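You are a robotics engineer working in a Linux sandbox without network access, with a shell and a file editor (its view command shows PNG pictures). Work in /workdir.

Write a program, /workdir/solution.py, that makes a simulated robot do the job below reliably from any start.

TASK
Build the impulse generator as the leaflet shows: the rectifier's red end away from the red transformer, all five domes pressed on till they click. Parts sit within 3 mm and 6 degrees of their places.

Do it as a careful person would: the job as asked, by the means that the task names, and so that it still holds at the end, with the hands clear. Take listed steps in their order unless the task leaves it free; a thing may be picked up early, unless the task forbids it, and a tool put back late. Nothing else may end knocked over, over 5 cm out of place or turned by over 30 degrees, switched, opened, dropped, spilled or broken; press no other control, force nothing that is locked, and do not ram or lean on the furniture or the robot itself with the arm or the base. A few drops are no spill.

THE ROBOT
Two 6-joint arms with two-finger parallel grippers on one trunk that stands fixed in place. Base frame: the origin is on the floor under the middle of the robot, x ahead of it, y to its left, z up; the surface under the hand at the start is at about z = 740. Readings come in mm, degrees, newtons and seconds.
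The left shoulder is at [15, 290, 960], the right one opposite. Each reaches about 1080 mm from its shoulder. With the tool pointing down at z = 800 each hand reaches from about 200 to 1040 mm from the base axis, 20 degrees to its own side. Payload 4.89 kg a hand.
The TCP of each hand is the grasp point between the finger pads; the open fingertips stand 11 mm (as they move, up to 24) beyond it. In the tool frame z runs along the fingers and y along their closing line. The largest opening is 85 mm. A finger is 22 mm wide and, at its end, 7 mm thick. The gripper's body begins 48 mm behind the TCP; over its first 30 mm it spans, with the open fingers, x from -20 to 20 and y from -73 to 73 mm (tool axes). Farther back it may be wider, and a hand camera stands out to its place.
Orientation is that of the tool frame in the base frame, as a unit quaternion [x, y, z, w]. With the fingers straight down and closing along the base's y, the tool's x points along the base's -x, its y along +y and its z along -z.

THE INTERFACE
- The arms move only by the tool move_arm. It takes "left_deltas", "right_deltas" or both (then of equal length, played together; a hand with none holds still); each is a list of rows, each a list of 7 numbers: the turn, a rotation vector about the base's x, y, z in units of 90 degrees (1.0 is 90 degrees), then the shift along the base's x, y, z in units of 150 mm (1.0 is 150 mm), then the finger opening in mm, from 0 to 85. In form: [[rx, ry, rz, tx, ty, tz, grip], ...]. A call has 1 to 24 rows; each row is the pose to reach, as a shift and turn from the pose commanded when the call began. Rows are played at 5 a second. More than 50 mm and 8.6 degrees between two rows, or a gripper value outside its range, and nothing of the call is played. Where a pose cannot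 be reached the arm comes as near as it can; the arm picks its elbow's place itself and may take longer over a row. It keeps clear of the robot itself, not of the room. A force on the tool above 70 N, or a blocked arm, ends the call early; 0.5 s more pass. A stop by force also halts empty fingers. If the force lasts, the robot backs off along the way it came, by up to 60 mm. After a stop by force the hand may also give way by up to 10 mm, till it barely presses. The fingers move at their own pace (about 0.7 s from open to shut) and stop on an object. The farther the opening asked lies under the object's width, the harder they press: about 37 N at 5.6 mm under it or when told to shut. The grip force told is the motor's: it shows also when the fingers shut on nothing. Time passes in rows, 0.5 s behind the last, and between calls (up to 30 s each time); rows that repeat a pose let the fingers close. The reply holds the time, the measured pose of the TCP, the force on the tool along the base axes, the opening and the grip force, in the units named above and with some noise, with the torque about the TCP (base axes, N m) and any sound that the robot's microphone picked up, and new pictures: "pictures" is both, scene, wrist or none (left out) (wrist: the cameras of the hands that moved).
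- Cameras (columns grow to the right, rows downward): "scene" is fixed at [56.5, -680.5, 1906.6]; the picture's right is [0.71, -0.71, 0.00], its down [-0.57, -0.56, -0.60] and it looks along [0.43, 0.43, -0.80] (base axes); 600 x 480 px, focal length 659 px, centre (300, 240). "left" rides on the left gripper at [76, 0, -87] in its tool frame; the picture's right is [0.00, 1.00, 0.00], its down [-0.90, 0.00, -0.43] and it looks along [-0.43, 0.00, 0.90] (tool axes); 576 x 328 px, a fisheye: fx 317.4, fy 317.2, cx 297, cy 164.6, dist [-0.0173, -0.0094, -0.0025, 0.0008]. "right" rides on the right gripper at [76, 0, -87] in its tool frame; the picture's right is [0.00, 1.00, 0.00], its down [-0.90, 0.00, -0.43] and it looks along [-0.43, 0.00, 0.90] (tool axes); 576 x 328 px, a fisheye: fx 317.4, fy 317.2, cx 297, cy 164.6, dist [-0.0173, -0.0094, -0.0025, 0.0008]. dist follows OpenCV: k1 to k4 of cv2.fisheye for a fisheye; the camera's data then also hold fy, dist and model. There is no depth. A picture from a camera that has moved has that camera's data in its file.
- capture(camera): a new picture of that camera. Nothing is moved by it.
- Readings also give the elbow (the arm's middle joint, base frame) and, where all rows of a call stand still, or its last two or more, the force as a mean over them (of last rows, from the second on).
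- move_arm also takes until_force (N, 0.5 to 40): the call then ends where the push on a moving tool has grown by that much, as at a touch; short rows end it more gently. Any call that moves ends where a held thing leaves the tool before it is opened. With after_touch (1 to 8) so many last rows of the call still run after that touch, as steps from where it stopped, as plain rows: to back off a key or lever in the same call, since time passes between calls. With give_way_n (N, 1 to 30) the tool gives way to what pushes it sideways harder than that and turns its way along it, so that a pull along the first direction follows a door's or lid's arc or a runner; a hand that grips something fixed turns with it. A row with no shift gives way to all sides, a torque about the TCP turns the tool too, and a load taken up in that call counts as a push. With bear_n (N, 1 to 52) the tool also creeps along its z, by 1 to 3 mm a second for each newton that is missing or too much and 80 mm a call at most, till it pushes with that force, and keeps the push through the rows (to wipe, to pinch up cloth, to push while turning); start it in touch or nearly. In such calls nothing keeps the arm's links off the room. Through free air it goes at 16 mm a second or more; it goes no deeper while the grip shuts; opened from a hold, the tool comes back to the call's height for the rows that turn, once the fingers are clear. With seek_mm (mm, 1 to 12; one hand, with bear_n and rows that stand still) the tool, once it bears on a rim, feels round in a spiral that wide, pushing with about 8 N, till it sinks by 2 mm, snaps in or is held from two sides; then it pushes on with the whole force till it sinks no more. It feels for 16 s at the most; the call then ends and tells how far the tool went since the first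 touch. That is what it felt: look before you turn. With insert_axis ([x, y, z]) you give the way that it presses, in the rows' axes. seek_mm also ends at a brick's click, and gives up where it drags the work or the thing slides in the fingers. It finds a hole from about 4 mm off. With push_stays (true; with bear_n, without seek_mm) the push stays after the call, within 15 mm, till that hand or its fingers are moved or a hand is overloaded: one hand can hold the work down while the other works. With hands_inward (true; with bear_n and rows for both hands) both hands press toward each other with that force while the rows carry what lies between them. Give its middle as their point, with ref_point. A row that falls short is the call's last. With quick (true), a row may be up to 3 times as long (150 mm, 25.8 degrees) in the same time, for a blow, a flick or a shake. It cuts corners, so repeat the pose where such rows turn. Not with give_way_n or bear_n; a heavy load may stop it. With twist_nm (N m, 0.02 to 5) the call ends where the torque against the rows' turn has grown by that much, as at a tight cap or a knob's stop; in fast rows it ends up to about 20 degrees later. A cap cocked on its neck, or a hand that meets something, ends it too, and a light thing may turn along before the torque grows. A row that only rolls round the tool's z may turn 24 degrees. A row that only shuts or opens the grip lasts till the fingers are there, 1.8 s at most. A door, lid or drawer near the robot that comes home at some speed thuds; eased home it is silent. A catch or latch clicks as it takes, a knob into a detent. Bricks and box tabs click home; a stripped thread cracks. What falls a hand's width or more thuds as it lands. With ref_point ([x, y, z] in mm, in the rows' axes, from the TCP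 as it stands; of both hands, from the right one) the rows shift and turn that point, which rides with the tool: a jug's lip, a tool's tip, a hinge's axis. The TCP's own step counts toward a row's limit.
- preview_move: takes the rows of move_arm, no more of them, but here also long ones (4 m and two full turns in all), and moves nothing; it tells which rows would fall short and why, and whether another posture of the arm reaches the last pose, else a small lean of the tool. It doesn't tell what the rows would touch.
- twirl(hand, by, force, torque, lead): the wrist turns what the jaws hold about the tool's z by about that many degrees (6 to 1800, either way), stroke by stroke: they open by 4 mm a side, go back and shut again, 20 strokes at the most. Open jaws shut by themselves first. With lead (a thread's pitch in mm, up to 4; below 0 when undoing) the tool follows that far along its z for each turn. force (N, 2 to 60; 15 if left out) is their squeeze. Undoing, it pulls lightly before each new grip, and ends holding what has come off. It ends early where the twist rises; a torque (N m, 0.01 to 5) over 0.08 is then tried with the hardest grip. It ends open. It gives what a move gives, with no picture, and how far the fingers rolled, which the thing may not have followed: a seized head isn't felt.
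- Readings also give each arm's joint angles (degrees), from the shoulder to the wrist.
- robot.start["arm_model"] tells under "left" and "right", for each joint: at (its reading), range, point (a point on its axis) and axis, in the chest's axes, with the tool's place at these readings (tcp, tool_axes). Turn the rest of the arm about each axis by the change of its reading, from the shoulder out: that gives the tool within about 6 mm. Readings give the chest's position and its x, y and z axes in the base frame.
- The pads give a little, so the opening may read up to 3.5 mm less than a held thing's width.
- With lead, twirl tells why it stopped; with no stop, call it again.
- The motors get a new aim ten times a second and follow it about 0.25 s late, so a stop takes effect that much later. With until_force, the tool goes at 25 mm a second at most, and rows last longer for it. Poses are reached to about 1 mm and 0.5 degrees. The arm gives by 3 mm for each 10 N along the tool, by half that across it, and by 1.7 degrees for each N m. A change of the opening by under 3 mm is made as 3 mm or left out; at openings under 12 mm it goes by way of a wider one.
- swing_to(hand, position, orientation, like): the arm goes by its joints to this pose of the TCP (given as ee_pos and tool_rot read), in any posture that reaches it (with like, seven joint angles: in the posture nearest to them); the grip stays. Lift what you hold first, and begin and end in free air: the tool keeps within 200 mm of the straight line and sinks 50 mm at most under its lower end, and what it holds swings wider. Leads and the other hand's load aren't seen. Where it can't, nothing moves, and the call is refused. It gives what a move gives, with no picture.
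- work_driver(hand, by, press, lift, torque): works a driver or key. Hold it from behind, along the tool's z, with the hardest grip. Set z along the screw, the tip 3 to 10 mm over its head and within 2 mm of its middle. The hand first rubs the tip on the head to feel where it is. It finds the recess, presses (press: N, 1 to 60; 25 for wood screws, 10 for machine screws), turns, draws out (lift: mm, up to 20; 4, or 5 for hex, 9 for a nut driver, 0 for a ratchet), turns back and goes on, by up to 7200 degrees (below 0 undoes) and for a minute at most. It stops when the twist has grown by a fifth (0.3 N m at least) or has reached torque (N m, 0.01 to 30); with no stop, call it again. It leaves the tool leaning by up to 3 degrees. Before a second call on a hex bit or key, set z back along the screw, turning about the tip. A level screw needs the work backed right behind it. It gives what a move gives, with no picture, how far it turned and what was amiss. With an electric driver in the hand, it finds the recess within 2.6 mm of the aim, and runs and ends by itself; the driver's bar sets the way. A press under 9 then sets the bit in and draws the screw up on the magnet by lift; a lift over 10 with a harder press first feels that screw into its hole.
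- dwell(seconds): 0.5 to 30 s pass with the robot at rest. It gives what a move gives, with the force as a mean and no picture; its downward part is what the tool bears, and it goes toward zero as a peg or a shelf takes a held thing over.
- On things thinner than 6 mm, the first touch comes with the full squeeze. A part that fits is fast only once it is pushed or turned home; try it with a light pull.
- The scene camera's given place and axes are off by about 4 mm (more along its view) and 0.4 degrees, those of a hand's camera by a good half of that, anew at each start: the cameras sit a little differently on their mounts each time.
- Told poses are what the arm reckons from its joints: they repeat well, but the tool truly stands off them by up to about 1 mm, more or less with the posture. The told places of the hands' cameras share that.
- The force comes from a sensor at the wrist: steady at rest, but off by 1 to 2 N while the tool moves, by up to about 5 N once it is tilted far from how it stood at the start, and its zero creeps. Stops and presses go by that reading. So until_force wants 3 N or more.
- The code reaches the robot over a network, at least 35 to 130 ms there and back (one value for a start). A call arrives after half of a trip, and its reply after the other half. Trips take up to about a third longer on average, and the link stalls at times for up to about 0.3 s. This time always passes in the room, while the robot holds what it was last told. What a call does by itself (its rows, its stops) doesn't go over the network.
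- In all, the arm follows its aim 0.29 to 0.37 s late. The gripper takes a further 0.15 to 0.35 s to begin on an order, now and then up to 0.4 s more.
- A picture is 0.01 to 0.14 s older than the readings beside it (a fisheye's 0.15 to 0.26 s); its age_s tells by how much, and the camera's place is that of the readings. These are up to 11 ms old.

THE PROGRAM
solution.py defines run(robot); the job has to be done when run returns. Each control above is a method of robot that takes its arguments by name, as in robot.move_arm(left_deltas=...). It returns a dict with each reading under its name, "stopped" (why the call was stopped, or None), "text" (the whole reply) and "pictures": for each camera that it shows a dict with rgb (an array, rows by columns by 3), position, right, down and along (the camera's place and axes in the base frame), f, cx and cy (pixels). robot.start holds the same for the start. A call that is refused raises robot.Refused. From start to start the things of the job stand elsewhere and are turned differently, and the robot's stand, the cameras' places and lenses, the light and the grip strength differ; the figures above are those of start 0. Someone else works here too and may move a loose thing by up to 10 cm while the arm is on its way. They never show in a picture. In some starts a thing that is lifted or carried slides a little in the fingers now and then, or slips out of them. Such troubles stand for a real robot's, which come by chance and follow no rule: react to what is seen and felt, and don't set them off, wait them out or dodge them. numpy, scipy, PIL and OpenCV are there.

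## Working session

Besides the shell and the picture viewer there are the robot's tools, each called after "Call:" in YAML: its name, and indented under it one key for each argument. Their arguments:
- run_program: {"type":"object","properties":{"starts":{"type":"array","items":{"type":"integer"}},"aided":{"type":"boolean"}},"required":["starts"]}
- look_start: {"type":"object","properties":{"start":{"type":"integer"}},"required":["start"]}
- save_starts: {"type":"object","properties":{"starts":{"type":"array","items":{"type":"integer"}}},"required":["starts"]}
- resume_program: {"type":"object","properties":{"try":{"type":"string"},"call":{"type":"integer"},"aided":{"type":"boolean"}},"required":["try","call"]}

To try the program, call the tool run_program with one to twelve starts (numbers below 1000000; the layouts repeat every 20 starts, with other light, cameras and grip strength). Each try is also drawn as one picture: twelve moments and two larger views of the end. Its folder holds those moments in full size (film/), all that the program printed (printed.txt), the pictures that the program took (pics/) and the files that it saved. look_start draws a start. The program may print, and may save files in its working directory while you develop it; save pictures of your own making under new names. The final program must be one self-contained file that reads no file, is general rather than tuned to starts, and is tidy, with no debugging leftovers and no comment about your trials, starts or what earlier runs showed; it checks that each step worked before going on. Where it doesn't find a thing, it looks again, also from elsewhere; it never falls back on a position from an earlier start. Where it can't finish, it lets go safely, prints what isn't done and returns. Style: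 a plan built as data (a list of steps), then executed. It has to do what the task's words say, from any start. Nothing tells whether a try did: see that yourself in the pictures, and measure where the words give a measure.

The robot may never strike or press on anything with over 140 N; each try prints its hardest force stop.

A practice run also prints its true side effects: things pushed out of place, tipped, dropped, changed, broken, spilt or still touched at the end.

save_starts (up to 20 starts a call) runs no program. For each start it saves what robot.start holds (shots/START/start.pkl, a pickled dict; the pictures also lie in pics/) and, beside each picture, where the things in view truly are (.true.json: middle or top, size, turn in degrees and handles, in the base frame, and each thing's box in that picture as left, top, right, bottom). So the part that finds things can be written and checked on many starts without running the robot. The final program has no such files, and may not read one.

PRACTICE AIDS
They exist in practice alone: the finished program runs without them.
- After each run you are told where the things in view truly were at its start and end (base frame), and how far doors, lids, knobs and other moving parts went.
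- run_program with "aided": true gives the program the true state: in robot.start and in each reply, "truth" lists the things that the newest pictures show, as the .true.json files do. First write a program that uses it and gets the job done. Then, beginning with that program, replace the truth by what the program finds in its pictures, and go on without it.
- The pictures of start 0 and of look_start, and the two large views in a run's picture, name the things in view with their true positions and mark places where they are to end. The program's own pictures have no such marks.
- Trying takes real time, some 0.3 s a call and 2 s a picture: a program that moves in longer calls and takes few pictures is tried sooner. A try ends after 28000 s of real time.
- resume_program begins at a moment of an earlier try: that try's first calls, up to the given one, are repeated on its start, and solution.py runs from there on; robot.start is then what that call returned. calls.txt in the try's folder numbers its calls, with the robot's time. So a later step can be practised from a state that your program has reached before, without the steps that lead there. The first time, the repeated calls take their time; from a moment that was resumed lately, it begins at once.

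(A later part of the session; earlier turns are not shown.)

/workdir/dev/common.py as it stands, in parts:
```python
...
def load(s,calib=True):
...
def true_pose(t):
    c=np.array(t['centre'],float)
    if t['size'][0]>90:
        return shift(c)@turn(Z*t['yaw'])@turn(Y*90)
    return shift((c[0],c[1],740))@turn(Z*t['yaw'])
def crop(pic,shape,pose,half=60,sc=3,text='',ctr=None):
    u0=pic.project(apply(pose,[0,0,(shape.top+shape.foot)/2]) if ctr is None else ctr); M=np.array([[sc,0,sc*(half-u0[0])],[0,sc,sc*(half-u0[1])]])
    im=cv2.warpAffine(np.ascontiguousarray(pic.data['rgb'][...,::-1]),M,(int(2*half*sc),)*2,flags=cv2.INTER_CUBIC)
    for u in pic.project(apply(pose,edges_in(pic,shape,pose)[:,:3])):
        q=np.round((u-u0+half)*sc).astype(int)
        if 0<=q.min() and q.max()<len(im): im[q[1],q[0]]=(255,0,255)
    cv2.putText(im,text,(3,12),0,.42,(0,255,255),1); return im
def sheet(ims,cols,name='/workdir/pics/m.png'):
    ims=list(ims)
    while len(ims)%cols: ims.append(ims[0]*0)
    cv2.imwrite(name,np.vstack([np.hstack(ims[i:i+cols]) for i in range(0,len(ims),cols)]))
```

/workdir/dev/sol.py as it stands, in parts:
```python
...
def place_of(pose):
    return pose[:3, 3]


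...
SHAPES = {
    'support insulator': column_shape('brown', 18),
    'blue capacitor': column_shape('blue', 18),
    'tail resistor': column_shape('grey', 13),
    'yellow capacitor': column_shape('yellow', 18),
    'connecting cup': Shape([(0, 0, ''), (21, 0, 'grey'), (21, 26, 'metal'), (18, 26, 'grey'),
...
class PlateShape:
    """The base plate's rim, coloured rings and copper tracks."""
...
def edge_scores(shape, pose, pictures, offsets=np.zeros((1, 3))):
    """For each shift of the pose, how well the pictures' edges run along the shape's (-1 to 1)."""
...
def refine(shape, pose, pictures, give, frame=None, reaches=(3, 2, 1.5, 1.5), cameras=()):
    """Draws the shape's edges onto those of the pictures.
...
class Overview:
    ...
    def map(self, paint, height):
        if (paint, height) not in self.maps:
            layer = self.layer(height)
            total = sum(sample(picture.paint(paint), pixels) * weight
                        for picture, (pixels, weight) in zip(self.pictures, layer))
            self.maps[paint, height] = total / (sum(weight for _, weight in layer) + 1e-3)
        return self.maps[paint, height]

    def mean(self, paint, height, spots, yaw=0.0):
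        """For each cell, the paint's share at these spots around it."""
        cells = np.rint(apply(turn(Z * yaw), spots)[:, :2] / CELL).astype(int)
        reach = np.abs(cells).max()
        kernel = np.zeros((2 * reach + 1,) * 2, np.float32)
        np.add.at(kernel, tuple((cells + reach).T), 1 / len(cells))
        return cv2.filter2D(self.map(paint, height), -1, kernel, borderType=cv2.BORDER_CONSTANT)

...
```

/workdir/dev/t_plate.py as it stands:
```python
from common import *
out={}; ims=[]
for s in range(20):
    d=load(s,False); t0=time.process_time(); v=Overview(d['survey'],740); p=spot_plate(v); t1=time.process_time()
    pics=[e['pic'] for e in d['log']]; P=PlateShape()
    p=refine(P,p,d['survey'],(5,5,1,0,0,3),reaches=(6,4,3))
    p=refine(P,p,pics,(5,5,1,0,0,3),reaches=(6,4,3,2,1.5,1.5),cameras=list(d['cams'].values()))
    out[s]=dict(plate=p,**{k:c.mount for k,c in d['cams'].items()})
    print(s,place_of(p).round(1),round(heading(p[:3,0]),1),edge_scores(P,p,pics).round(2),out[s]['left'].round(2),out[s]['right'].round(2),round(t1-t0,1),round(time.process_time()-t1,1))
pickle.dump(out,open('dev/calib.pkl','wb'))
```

View /workdir/pics/m.png

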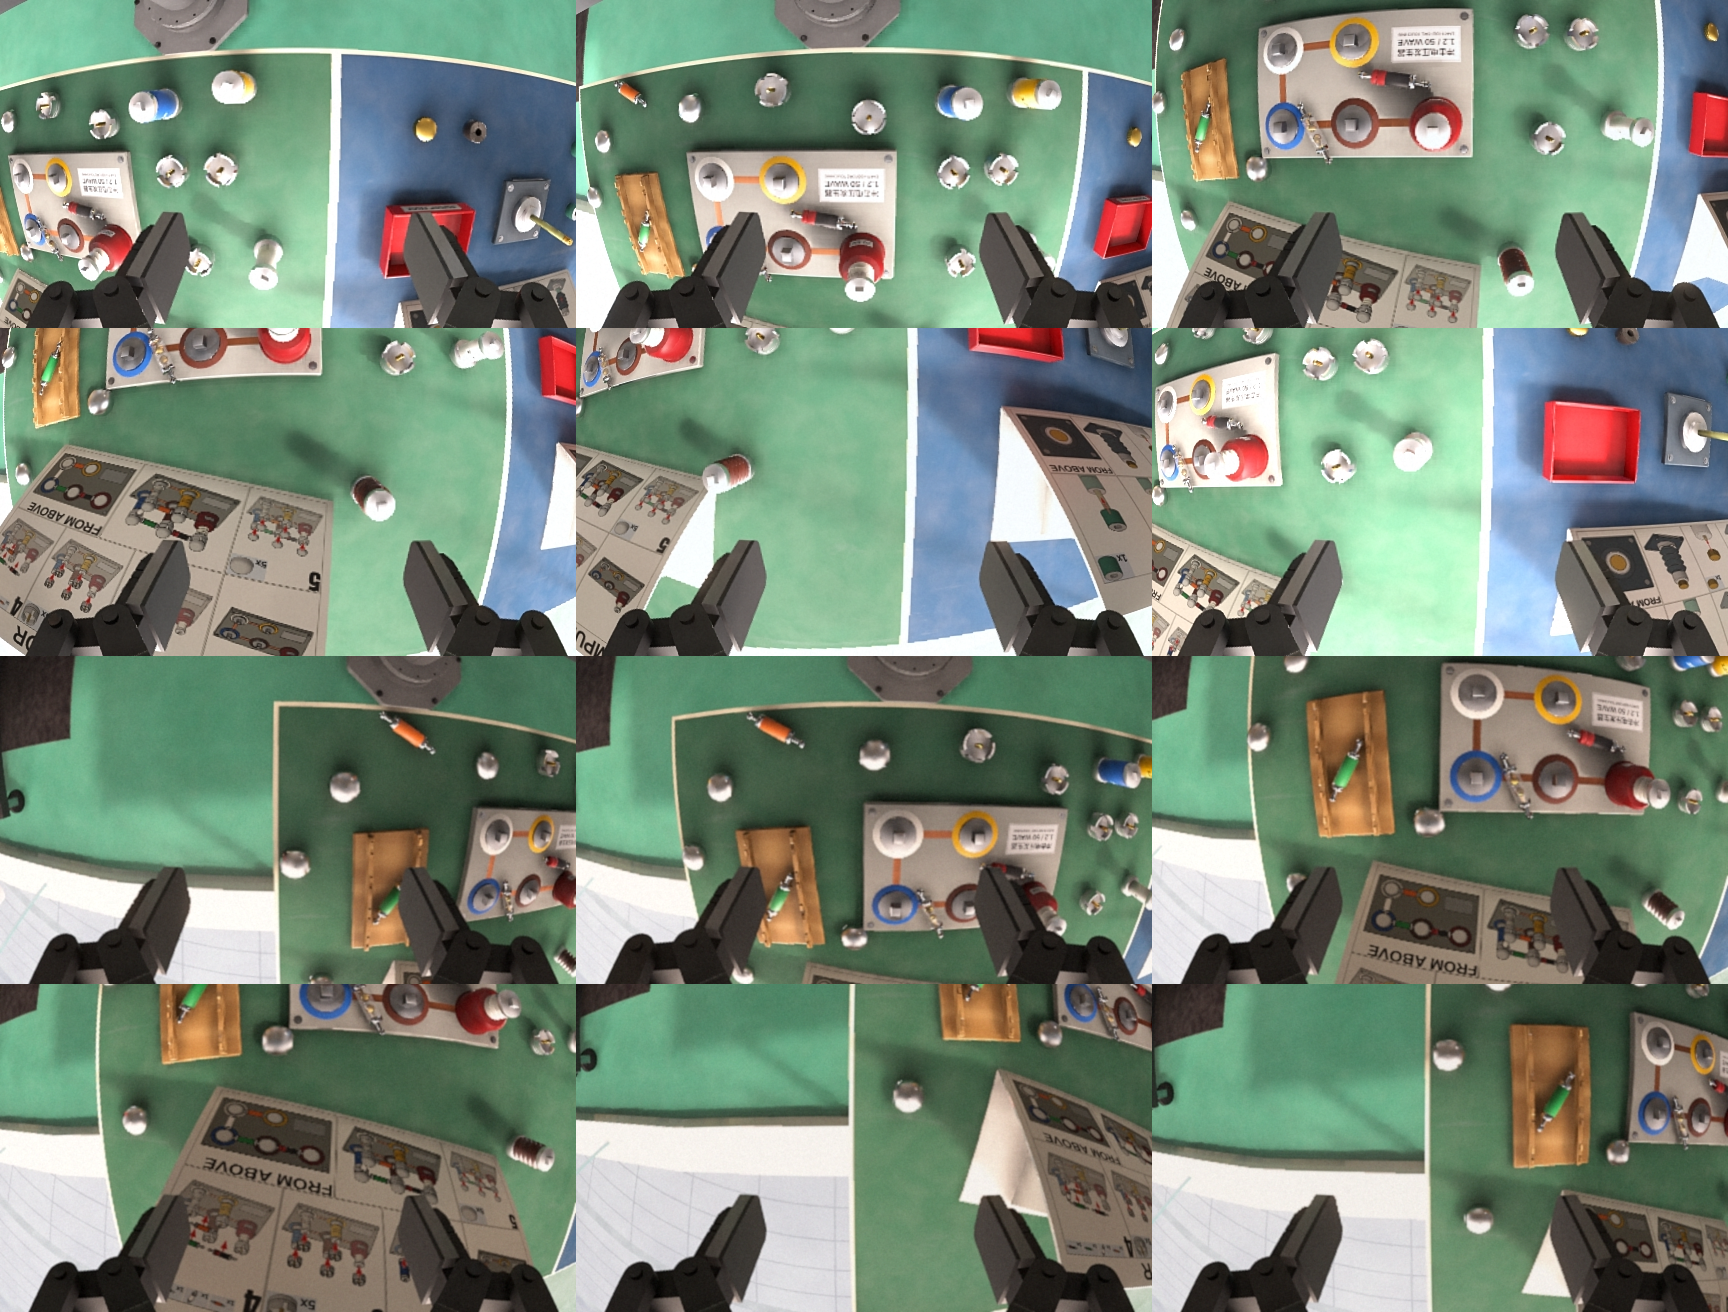

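```bash
cd /workdir && python - <<'E'
import pickle,numpy as np
np.set_printoptions(suppress=True,linewidth=200)
c=pickle.load(open('dev/calib.pkl','rb'))
for s,v in c.items(): print(s,v['plate'][:3,3].round(1),v['left'].round(2),v['right'].round(2))
print(np.mean([v[k] for v in c.values() for k in ('left','right')],0).round(2),np.std([v[k] for v in c.values() for k in ('left','right')],0).round(2))
E
cat > dev/v2.py <<'E'
from common import *
s=int(sys.argv[1]); d=load(s); P=PlateShape()
ims=[]
for e in d['log']:
    if e['tag']=='calib': ims.append(crop(e['pic'],P,d['plate'],half=150,sc=2.8,ctr=place_of(d['plate'])))
sheet(ims,2)
E
sed -i 's/u0=pic.project(apply(pose,\[0,0,(shape.top+shape.foot)\/2\]) if ctr is None else ctr)/u0=pic.project(apply(pose,[0,0,(shape.top+shape.foot)\/2]) if ctr is None else ctr)/' dev/common.py; python dev/v2.py 3
```

```text
0 [694.7 -90.6 754.6] [-0.15 -2.37 -1.72 -0.07 -0.14 -0.17] [-1.93  3.15  4.52  0.02  0.27  0.18]
1 [ 694.7 -139.5  753.8] [ 0.97 -2.04 -3.2  -0.04  0.14  0.1 ] [-1.57  1.23  0.08  0.03  0.02 -0.4 ]
2 [595.3 -89.9 754.8] [-0.   -1.14 -1.86 -0.12 -0.01  0.29] [-0.57  1.84 -2.88  0.11 -0.02 -0.01]
3 [ 544.3 -139.7  755.6] [-1.43 -0.84 -2.27 -0.17  0.33 -0.28] [-0.84 -0.04 -4.37 -0.3  -0.07 -0.25]
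4 [695.5  10.  754.5] [ 1.85 -0.2  -2.3  -0.33 -0.14  0.1 ] [ 1.79  1.96  1.93 -0.04  0.22  0.  ]
5 [545.  -90.  755.8] [ 2.11  0.6   1.1   0.16 -0.02 -0.02] [ 1.98 -0.1  -0.29 -0.24  0.01  0.04]
6 [645.9   9.9 754.7] [ 1.45  1.21 -2.67  0.03  0.17 -0.09] [-0.12  2.   -3.34 -0.12 -0.07  0.05]
7 [595.6  59.7 755.6] [-0.59  1.9  -3.08  0.18  0.41 -0.02] [-0.1   2.96 -1.02  0.01  0.14 -0.05]
8 [ 595.1 -140.   755.6] [ 1.8   1.2   0.59 -0.03 -0.17 -0.19] [-2.31  2.31 -0.55 -0.45 -0.04 -0.11]
9 [ 645.  -140.5  753.8] [-0.14  0.18  1.11 -0.26  0.3   0.11] [-1.86  1.13 -0.13 -0.17  0.13 -0.06]
10 [544.8   9.9 757.4] [ 0.47  0.89  2.68  0.1   0.03 -0.09] [ 0.95  3.6  -1.16 -0.09  0.05 -0.47]
11 [645.5  59.3 754.6] [ 1.59  0.61 -0.2   0.06 -0.09  0.04] [-2.22  1.74  1.07 -0.11  0.35 -0.17]
12 [644.6   9.5 756.4] [ 1.58 -0.54 -6.02 -0.06  0.09 -0.06] [-0.35  0.99  2.05 -0.07 -0.09 -0.29]
13 [ 594.4 -140.5  755.5] [ 0.28 -1.15  3.81  0.06  0.26  0.34] [ 1.08  3.05  0.58 -0.02 -0.03  0.23]
14 [694.4  59.5 754.8] [ 0.34 -2.18 -4.34  0.05  0.06  0.05] [ 0.99  1.19 -2.   -0.26  0.01  0.09]
15 [695.1 -90.5 755.3] [-0.08  0.37  3.92 -0.04  0.01 -0.03] [-1.96  3.76 -0.6   0.13 -0.09  0.09]
16 [594.6  10.5 757.4] [ 0.74 -0.91  1.2   0.15 -0.   -0.02] [ 0.71  0.69  2.63  0.08 -0.11 -0.23]
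17 [694.8 -40.4 755.1] [ 1.12  0.91  1.11 -0.02 -0.1  -0.18] [-1.97  2.18 -1.72 -0.25  0.04 -0.1 ]
18 [545.4   9.9 756. ] [ 0.38 -0.66 -2.    0.25  0.08  0.15] [-1.4   1.83 -1.67 -0.07  0.13  0.06]
19 [745.4 -40.4 756.5] [ 1.48  0.58  0.29 -0.05 -0.05 -0.19] [-0.18  0.82  0.8   0.16 -0.09  0.22]
[ 0.1   0.82 -0.5  -0.04  0.05 -0.03] [1.3  1.51 2.37 0.15 0.15 0.18]
```

View /workdir/pics/m.png

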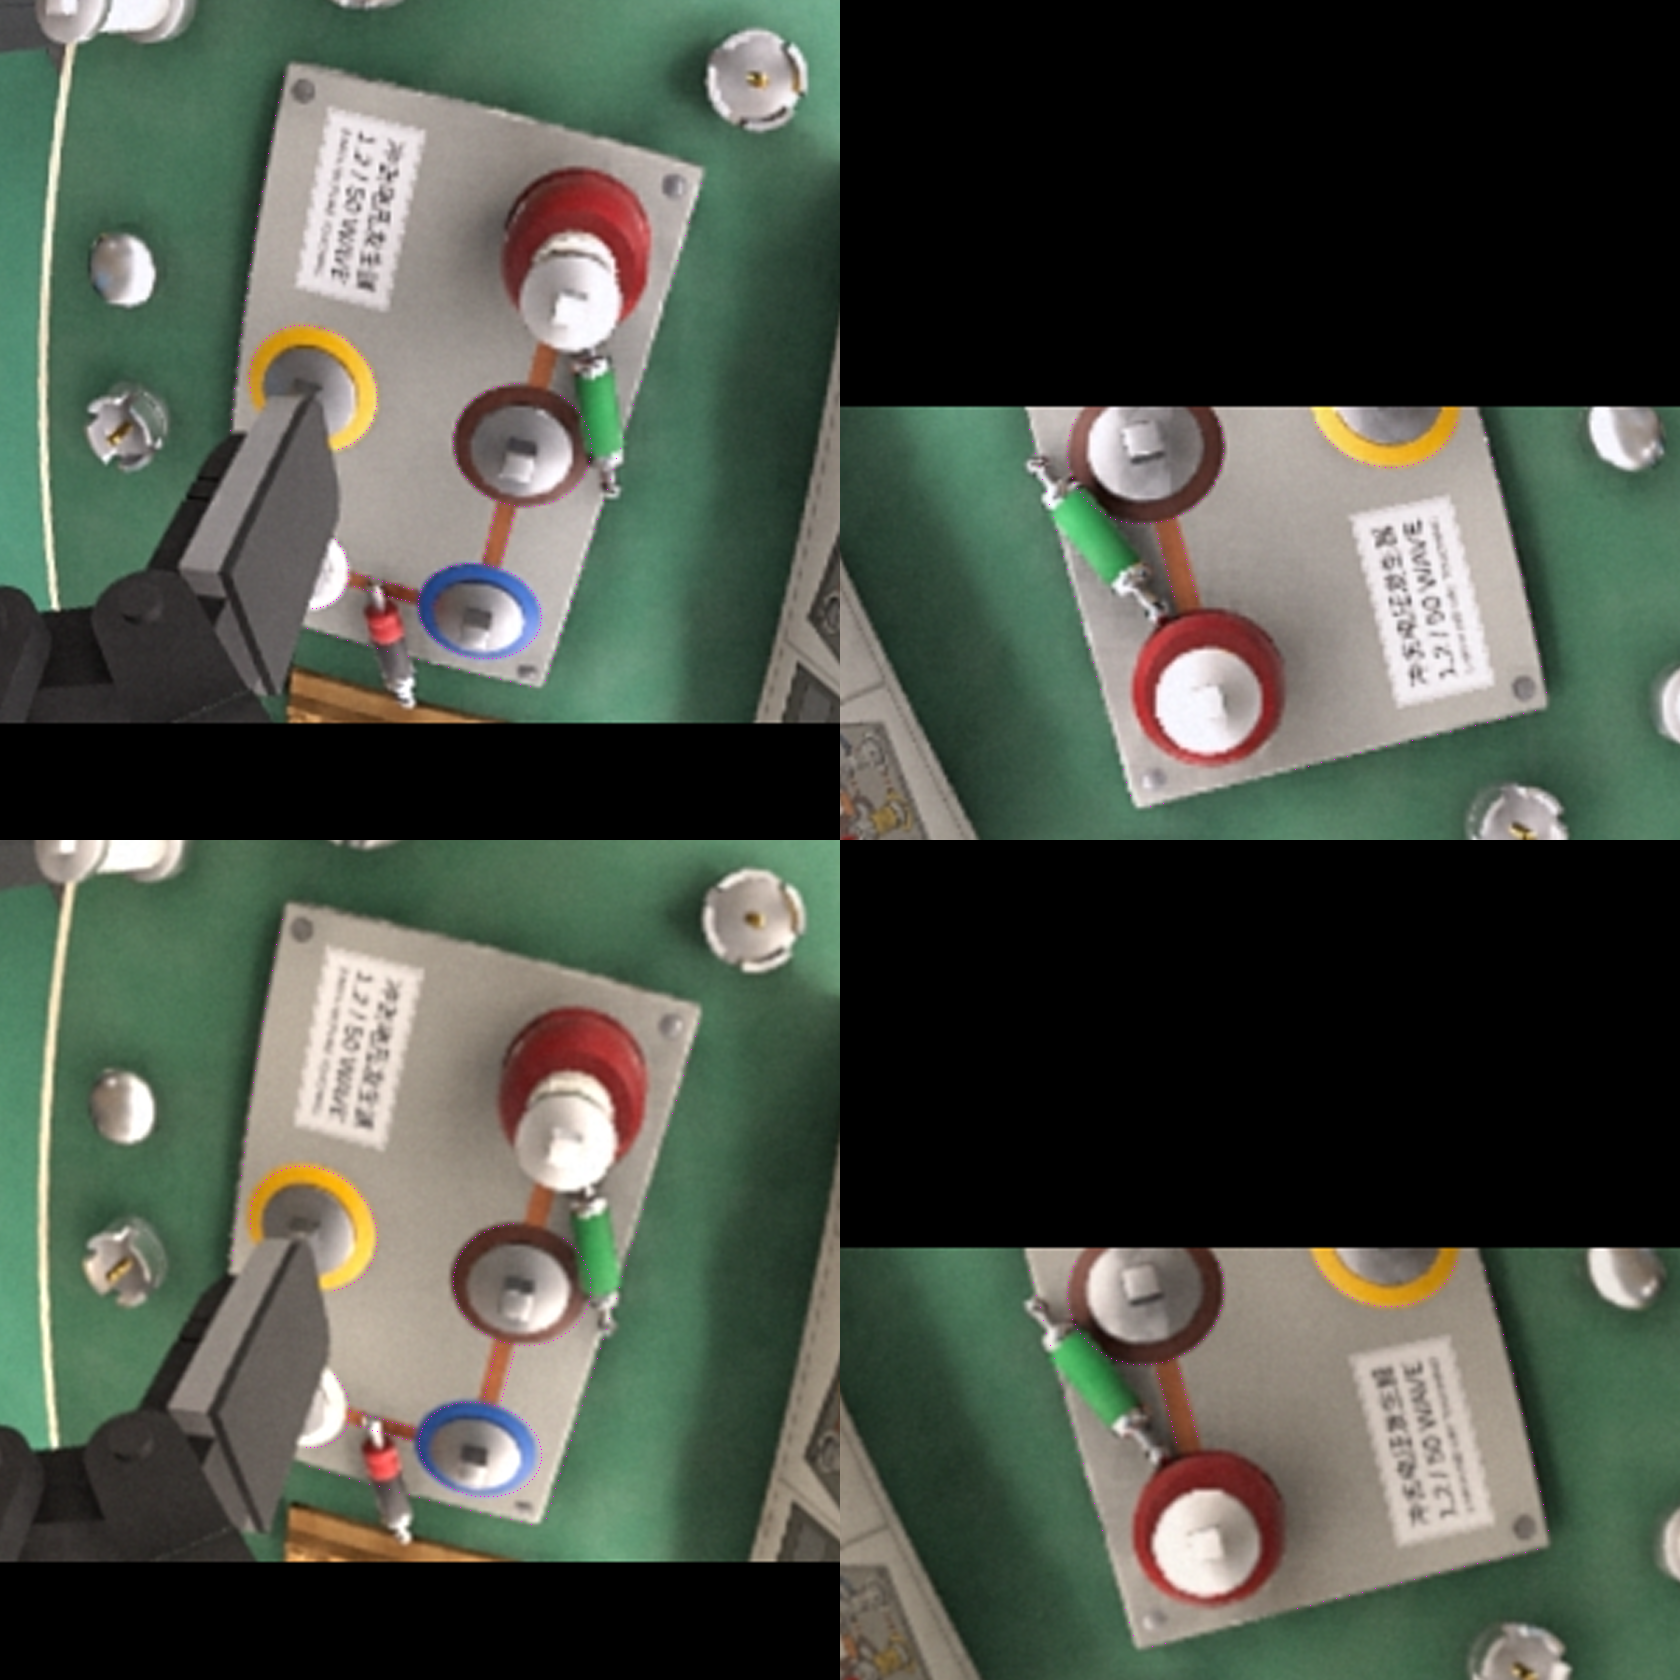

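```bash
cd /workdir && sed -i 's/(5,5,1,0,0,3)/(5,5,0,0,0,3)/g' dev/t_plate.py && time python dev/t_plate.py
```

```text
0 [694.7 -90.6 754. ] 0.0 [0.83] [-0.21 -2.75 -1.17 -0.09 -0.13 -0.18] [-1.91  2.76  5.08 -0.01  0.27  0.18] 3.5 1.0
1 [ 694.7 -139.5  754. ] 0.0 [0.85] [ 1.   -1.95 -3.35 -0.04  0.14  0.1 ] [-1.57  1.33 -0.08  0.04  0.02 -0.4 ] 3.5 0.9
2 [595.3 -89.9 754. ] -0.0 [0.84] [-0.05 -1.64 -1.07 -0.16 -0.01  0.29] [-0.6   1.29 -2.07  0.07 -0.02 -0.01] 3.5 0.9
3 [ 544.3 -139.6  754. ] 0.0 [0.84] [-1.49 -1.83 -0.8  -0.23  0.35 -0.3 ] [-0.84 -1.07 -2.82 -0.38 -0.06 -0.25] 3.5 1.0
4 [695.5  10.  754. ] 0.0 [0.87] [ 1.86 -0.57 -1.78 -0.36 -0.14  0.1 ] [ 1.8   1.61  2.41 -0.07  0.22  0.01] 3.5 1.0
5 [545. -90. 754.] -0.0 [0.85] [ 2.06 -0.41  2.74  0.1  -0.01 -0.02] [ 1.99 -1.19  1.33 -0.32  0.01  0.05] 3.6 1.0
6 [645.9  10.  754. ] 0.0 [0.87] [ 1.46  0.84 -1.94  0.01  0.17 -0.1 ] [-0.09  1.56 -2.69 -0.15 -0.07  0.05] 3.6 1.1
7 [595.7  59.7 754. ] 0.0 [0.91] [-0.53  1.05 -1.49  0.13  0.4  -0.02] [-0.09  1.99  0.48 -0.06  0.14 -0.04] 3.5 1.0
8 [ 595. -140.  754.] 0.0 [0.82] [ 1.67  0.23  2.06 -0.09 -0.16 -0.2 ] [-2.33  1.3   0.96 -0.53 -0.04 -0.11] 3.7 1.0
9 [ 645.  -140.5  754. ] 0.0 [0.84] [-0.07  0.34  0.92 -0.24  0.3   0.11] [-1.88  1.29 -0.35 -0.16  0.13 -0.06] 3.7 1.0
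10 [544.8   9.9 754. ] -0.0 [0.86] [ 0.51 -1.06  6.   -0.03  0.02 -0.12] [ 0.95  1.42  1.94 -0.27  0.05 -0.45] 3.7 1.1
11 [645.5  59.3 754. ] -0.0 [0.84] [ 1.55  0.25  0.4   0.03 -0.08  0.04] [-2.22  1.35  1.68 -0.13  0.35 -0.17] 3.7 1.1
12 [644.6   9.5 754. ] -0.1 [0.78] [ 1.51 -2.05 -3.8  -0.17  0.1  -0.08] [-0.33 -0.52  4.3  -0.19 -0.09 -0.28] 3.7 1.2
13 [ 594.3 -140.5  754. ] -0.0 [0.86] [ 0.12 -2.13  5.13 -0.01  0.27  0.33] [ 1.07  2.16  1.96 -0.08 -0.03  0.23] 3.7 1.0
14 [694.4  59.5 754. ] -0.0 [0.83] [ 0.29 -2.66 -3.62  0.01  0.07  0.05] [ 0.99  0.67 -1.27 -0.31  0.01  0.09] 3.7 1.0
15 [695.1 -90.6 754. ] 0.0 [0.89] [-0.09 -0.4   5.12 -0.09  0.01 -0.04] [-1.95  2.98  0.6   0.08 -0.09  0.09] 3.7 0.9
16 [594.6  10.4 754. ] -0.0 [0.87] [ 0.81 -2.83  4.55  0.02 -0.01 -0.04] [ 0.76 -1.44  5.94 -0.08 -0.12 -0.21] 3.6 1.0
17 [694.8 -40.4 754. ] -0.0 [0.85] [ 1.06  0.23  2.16 -0.07 -0.09 -0.18] [-2.    1.51 -0.69 -0.3   0.04 -0.1 ] 3.8 1.0
18 [545.4   9.9 754. ] -0.0 [0.88] [ 0.36 -1.89 -0.1   0.16  0.08  0.15] [-1.41  0.61  0.23 -0.16  0.13  0.08] 3.6 1.0
19 [745.4 -40.4 754. ] -0.0 [0.85] [ 1.31 -0.94  2.68 -0.16 -0.04 -0.21] [-0.18 -0.75  3.14  0.05 -0.09  0.23] 3.6 0.9
real	1m27.502s
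user	1m32.308s
sys	0m1.415s
```

```bash
cd /workdir && cat > dev/v3.py <<'E'
from common import *
names=sys.argv[2].split(','); ims=[]
for s in map(int,sys.argv[1].split(',')):
    d=load(s)
    for e in d['log']:
        if e['tag']=='close' and any(n in e['thing']['name'] for n in names):
            t=e['thing']; sh=SHAPES[t['name']]; p0=true_pose(t)
            give=(1,1,0,0,0,1) if t['size'][0]<90 else (1,1,1,10,3,0)
            p=refine(sh,p0,[e['pic']],give,reaches=(2,1.5,1.5))
            ims.append(crop(e['pic'],sh,p,half=int(sys.argv[3]),sc=float(sys.argv[4]),text=f"{s} {(place_of(p)-place_of(p0)).round(1)} {edge_scores(sh,p,[e['pic']])[0]:.2f}"))
sheet(ims[:int(sys.argv[6])],int(sys.argv[5]))
E
sed -i 's/if 0<=q.min() and q.max()<len(im): im\[q\[1\],q\[0\]\]=(255,0,255)/if 0<=q.min() and q.max()<len(im): im[q[1]:q[1]+2,q[0]:q[0]+2]=(255,0,255)/' dev/common.py
python dev/v3.py 3,10,12 insul,capac,tail 62 3.2 4 12
```

```text
(no output)
```

View /workdir/pics/m.png

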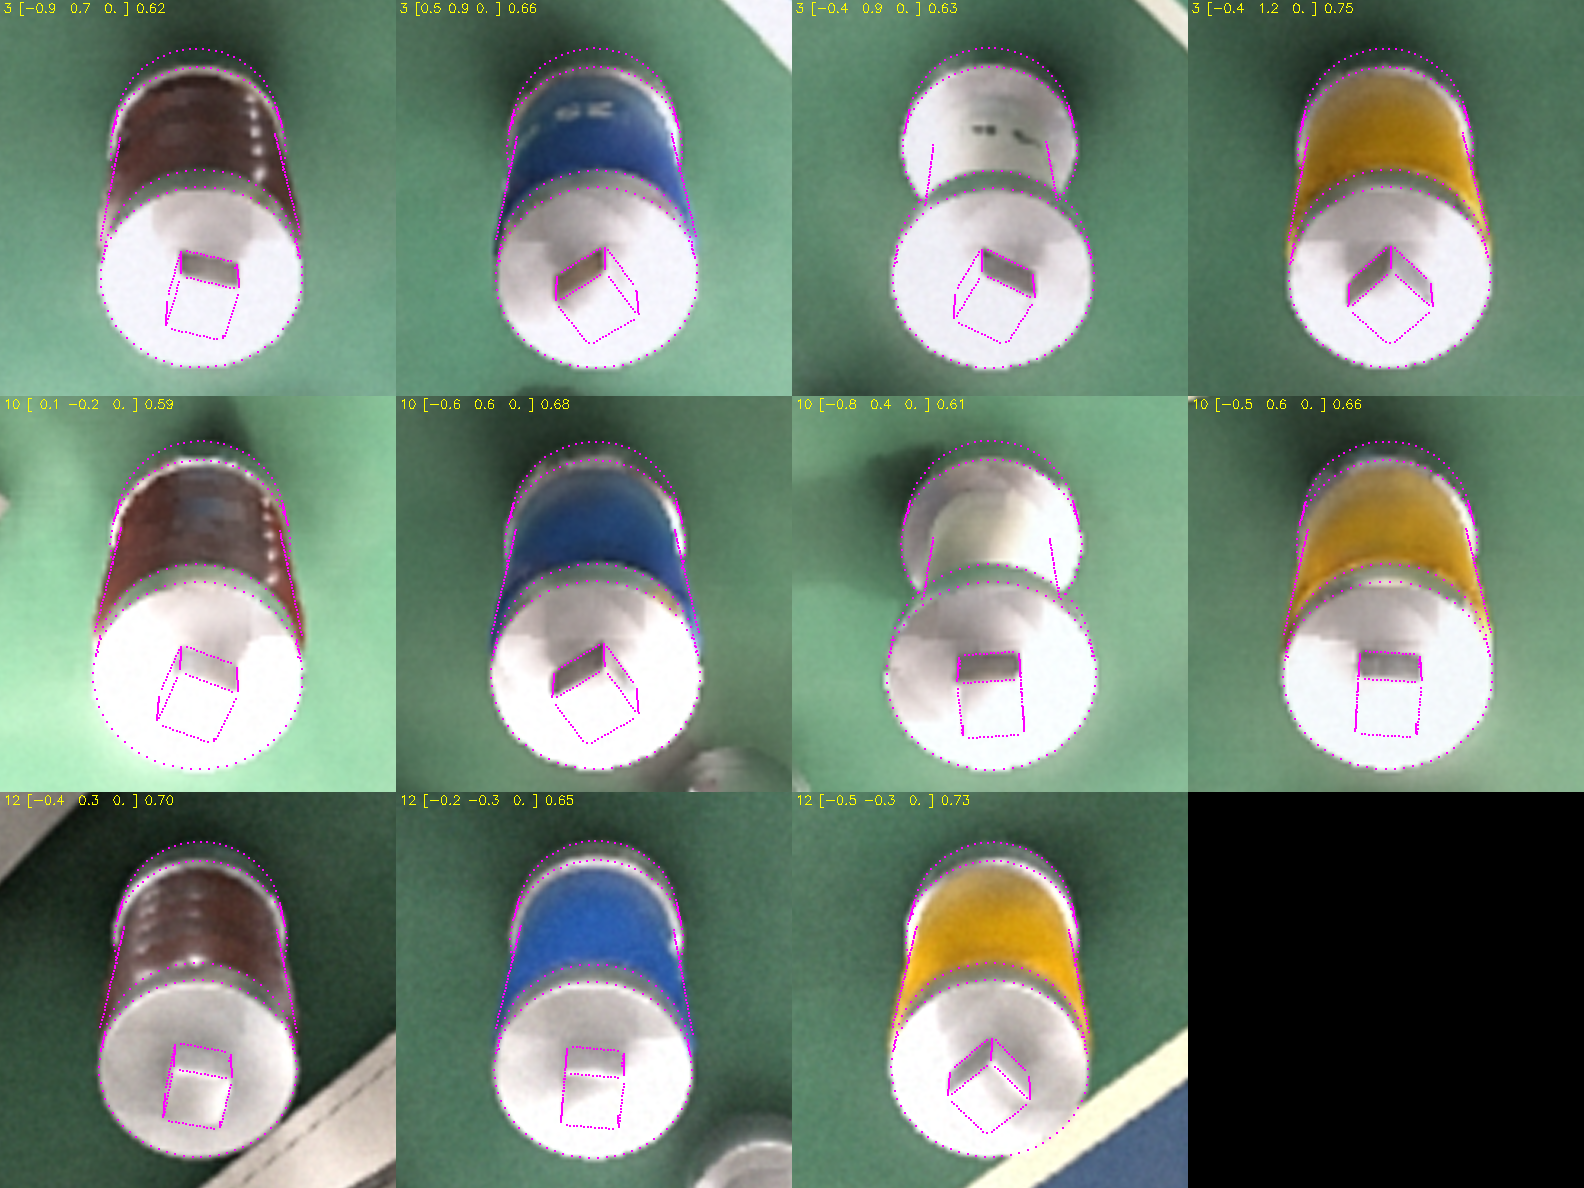

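```bash
cd /workdir && python dev/v3.py 3,10,12 cup,dome 40 3.4 6 24 && cp pics/m.png pics/m1.png && python dev/v3.py 3,10,12 rectif,green,spark,orange 70 2 6 24
```

```text
(no output)
```

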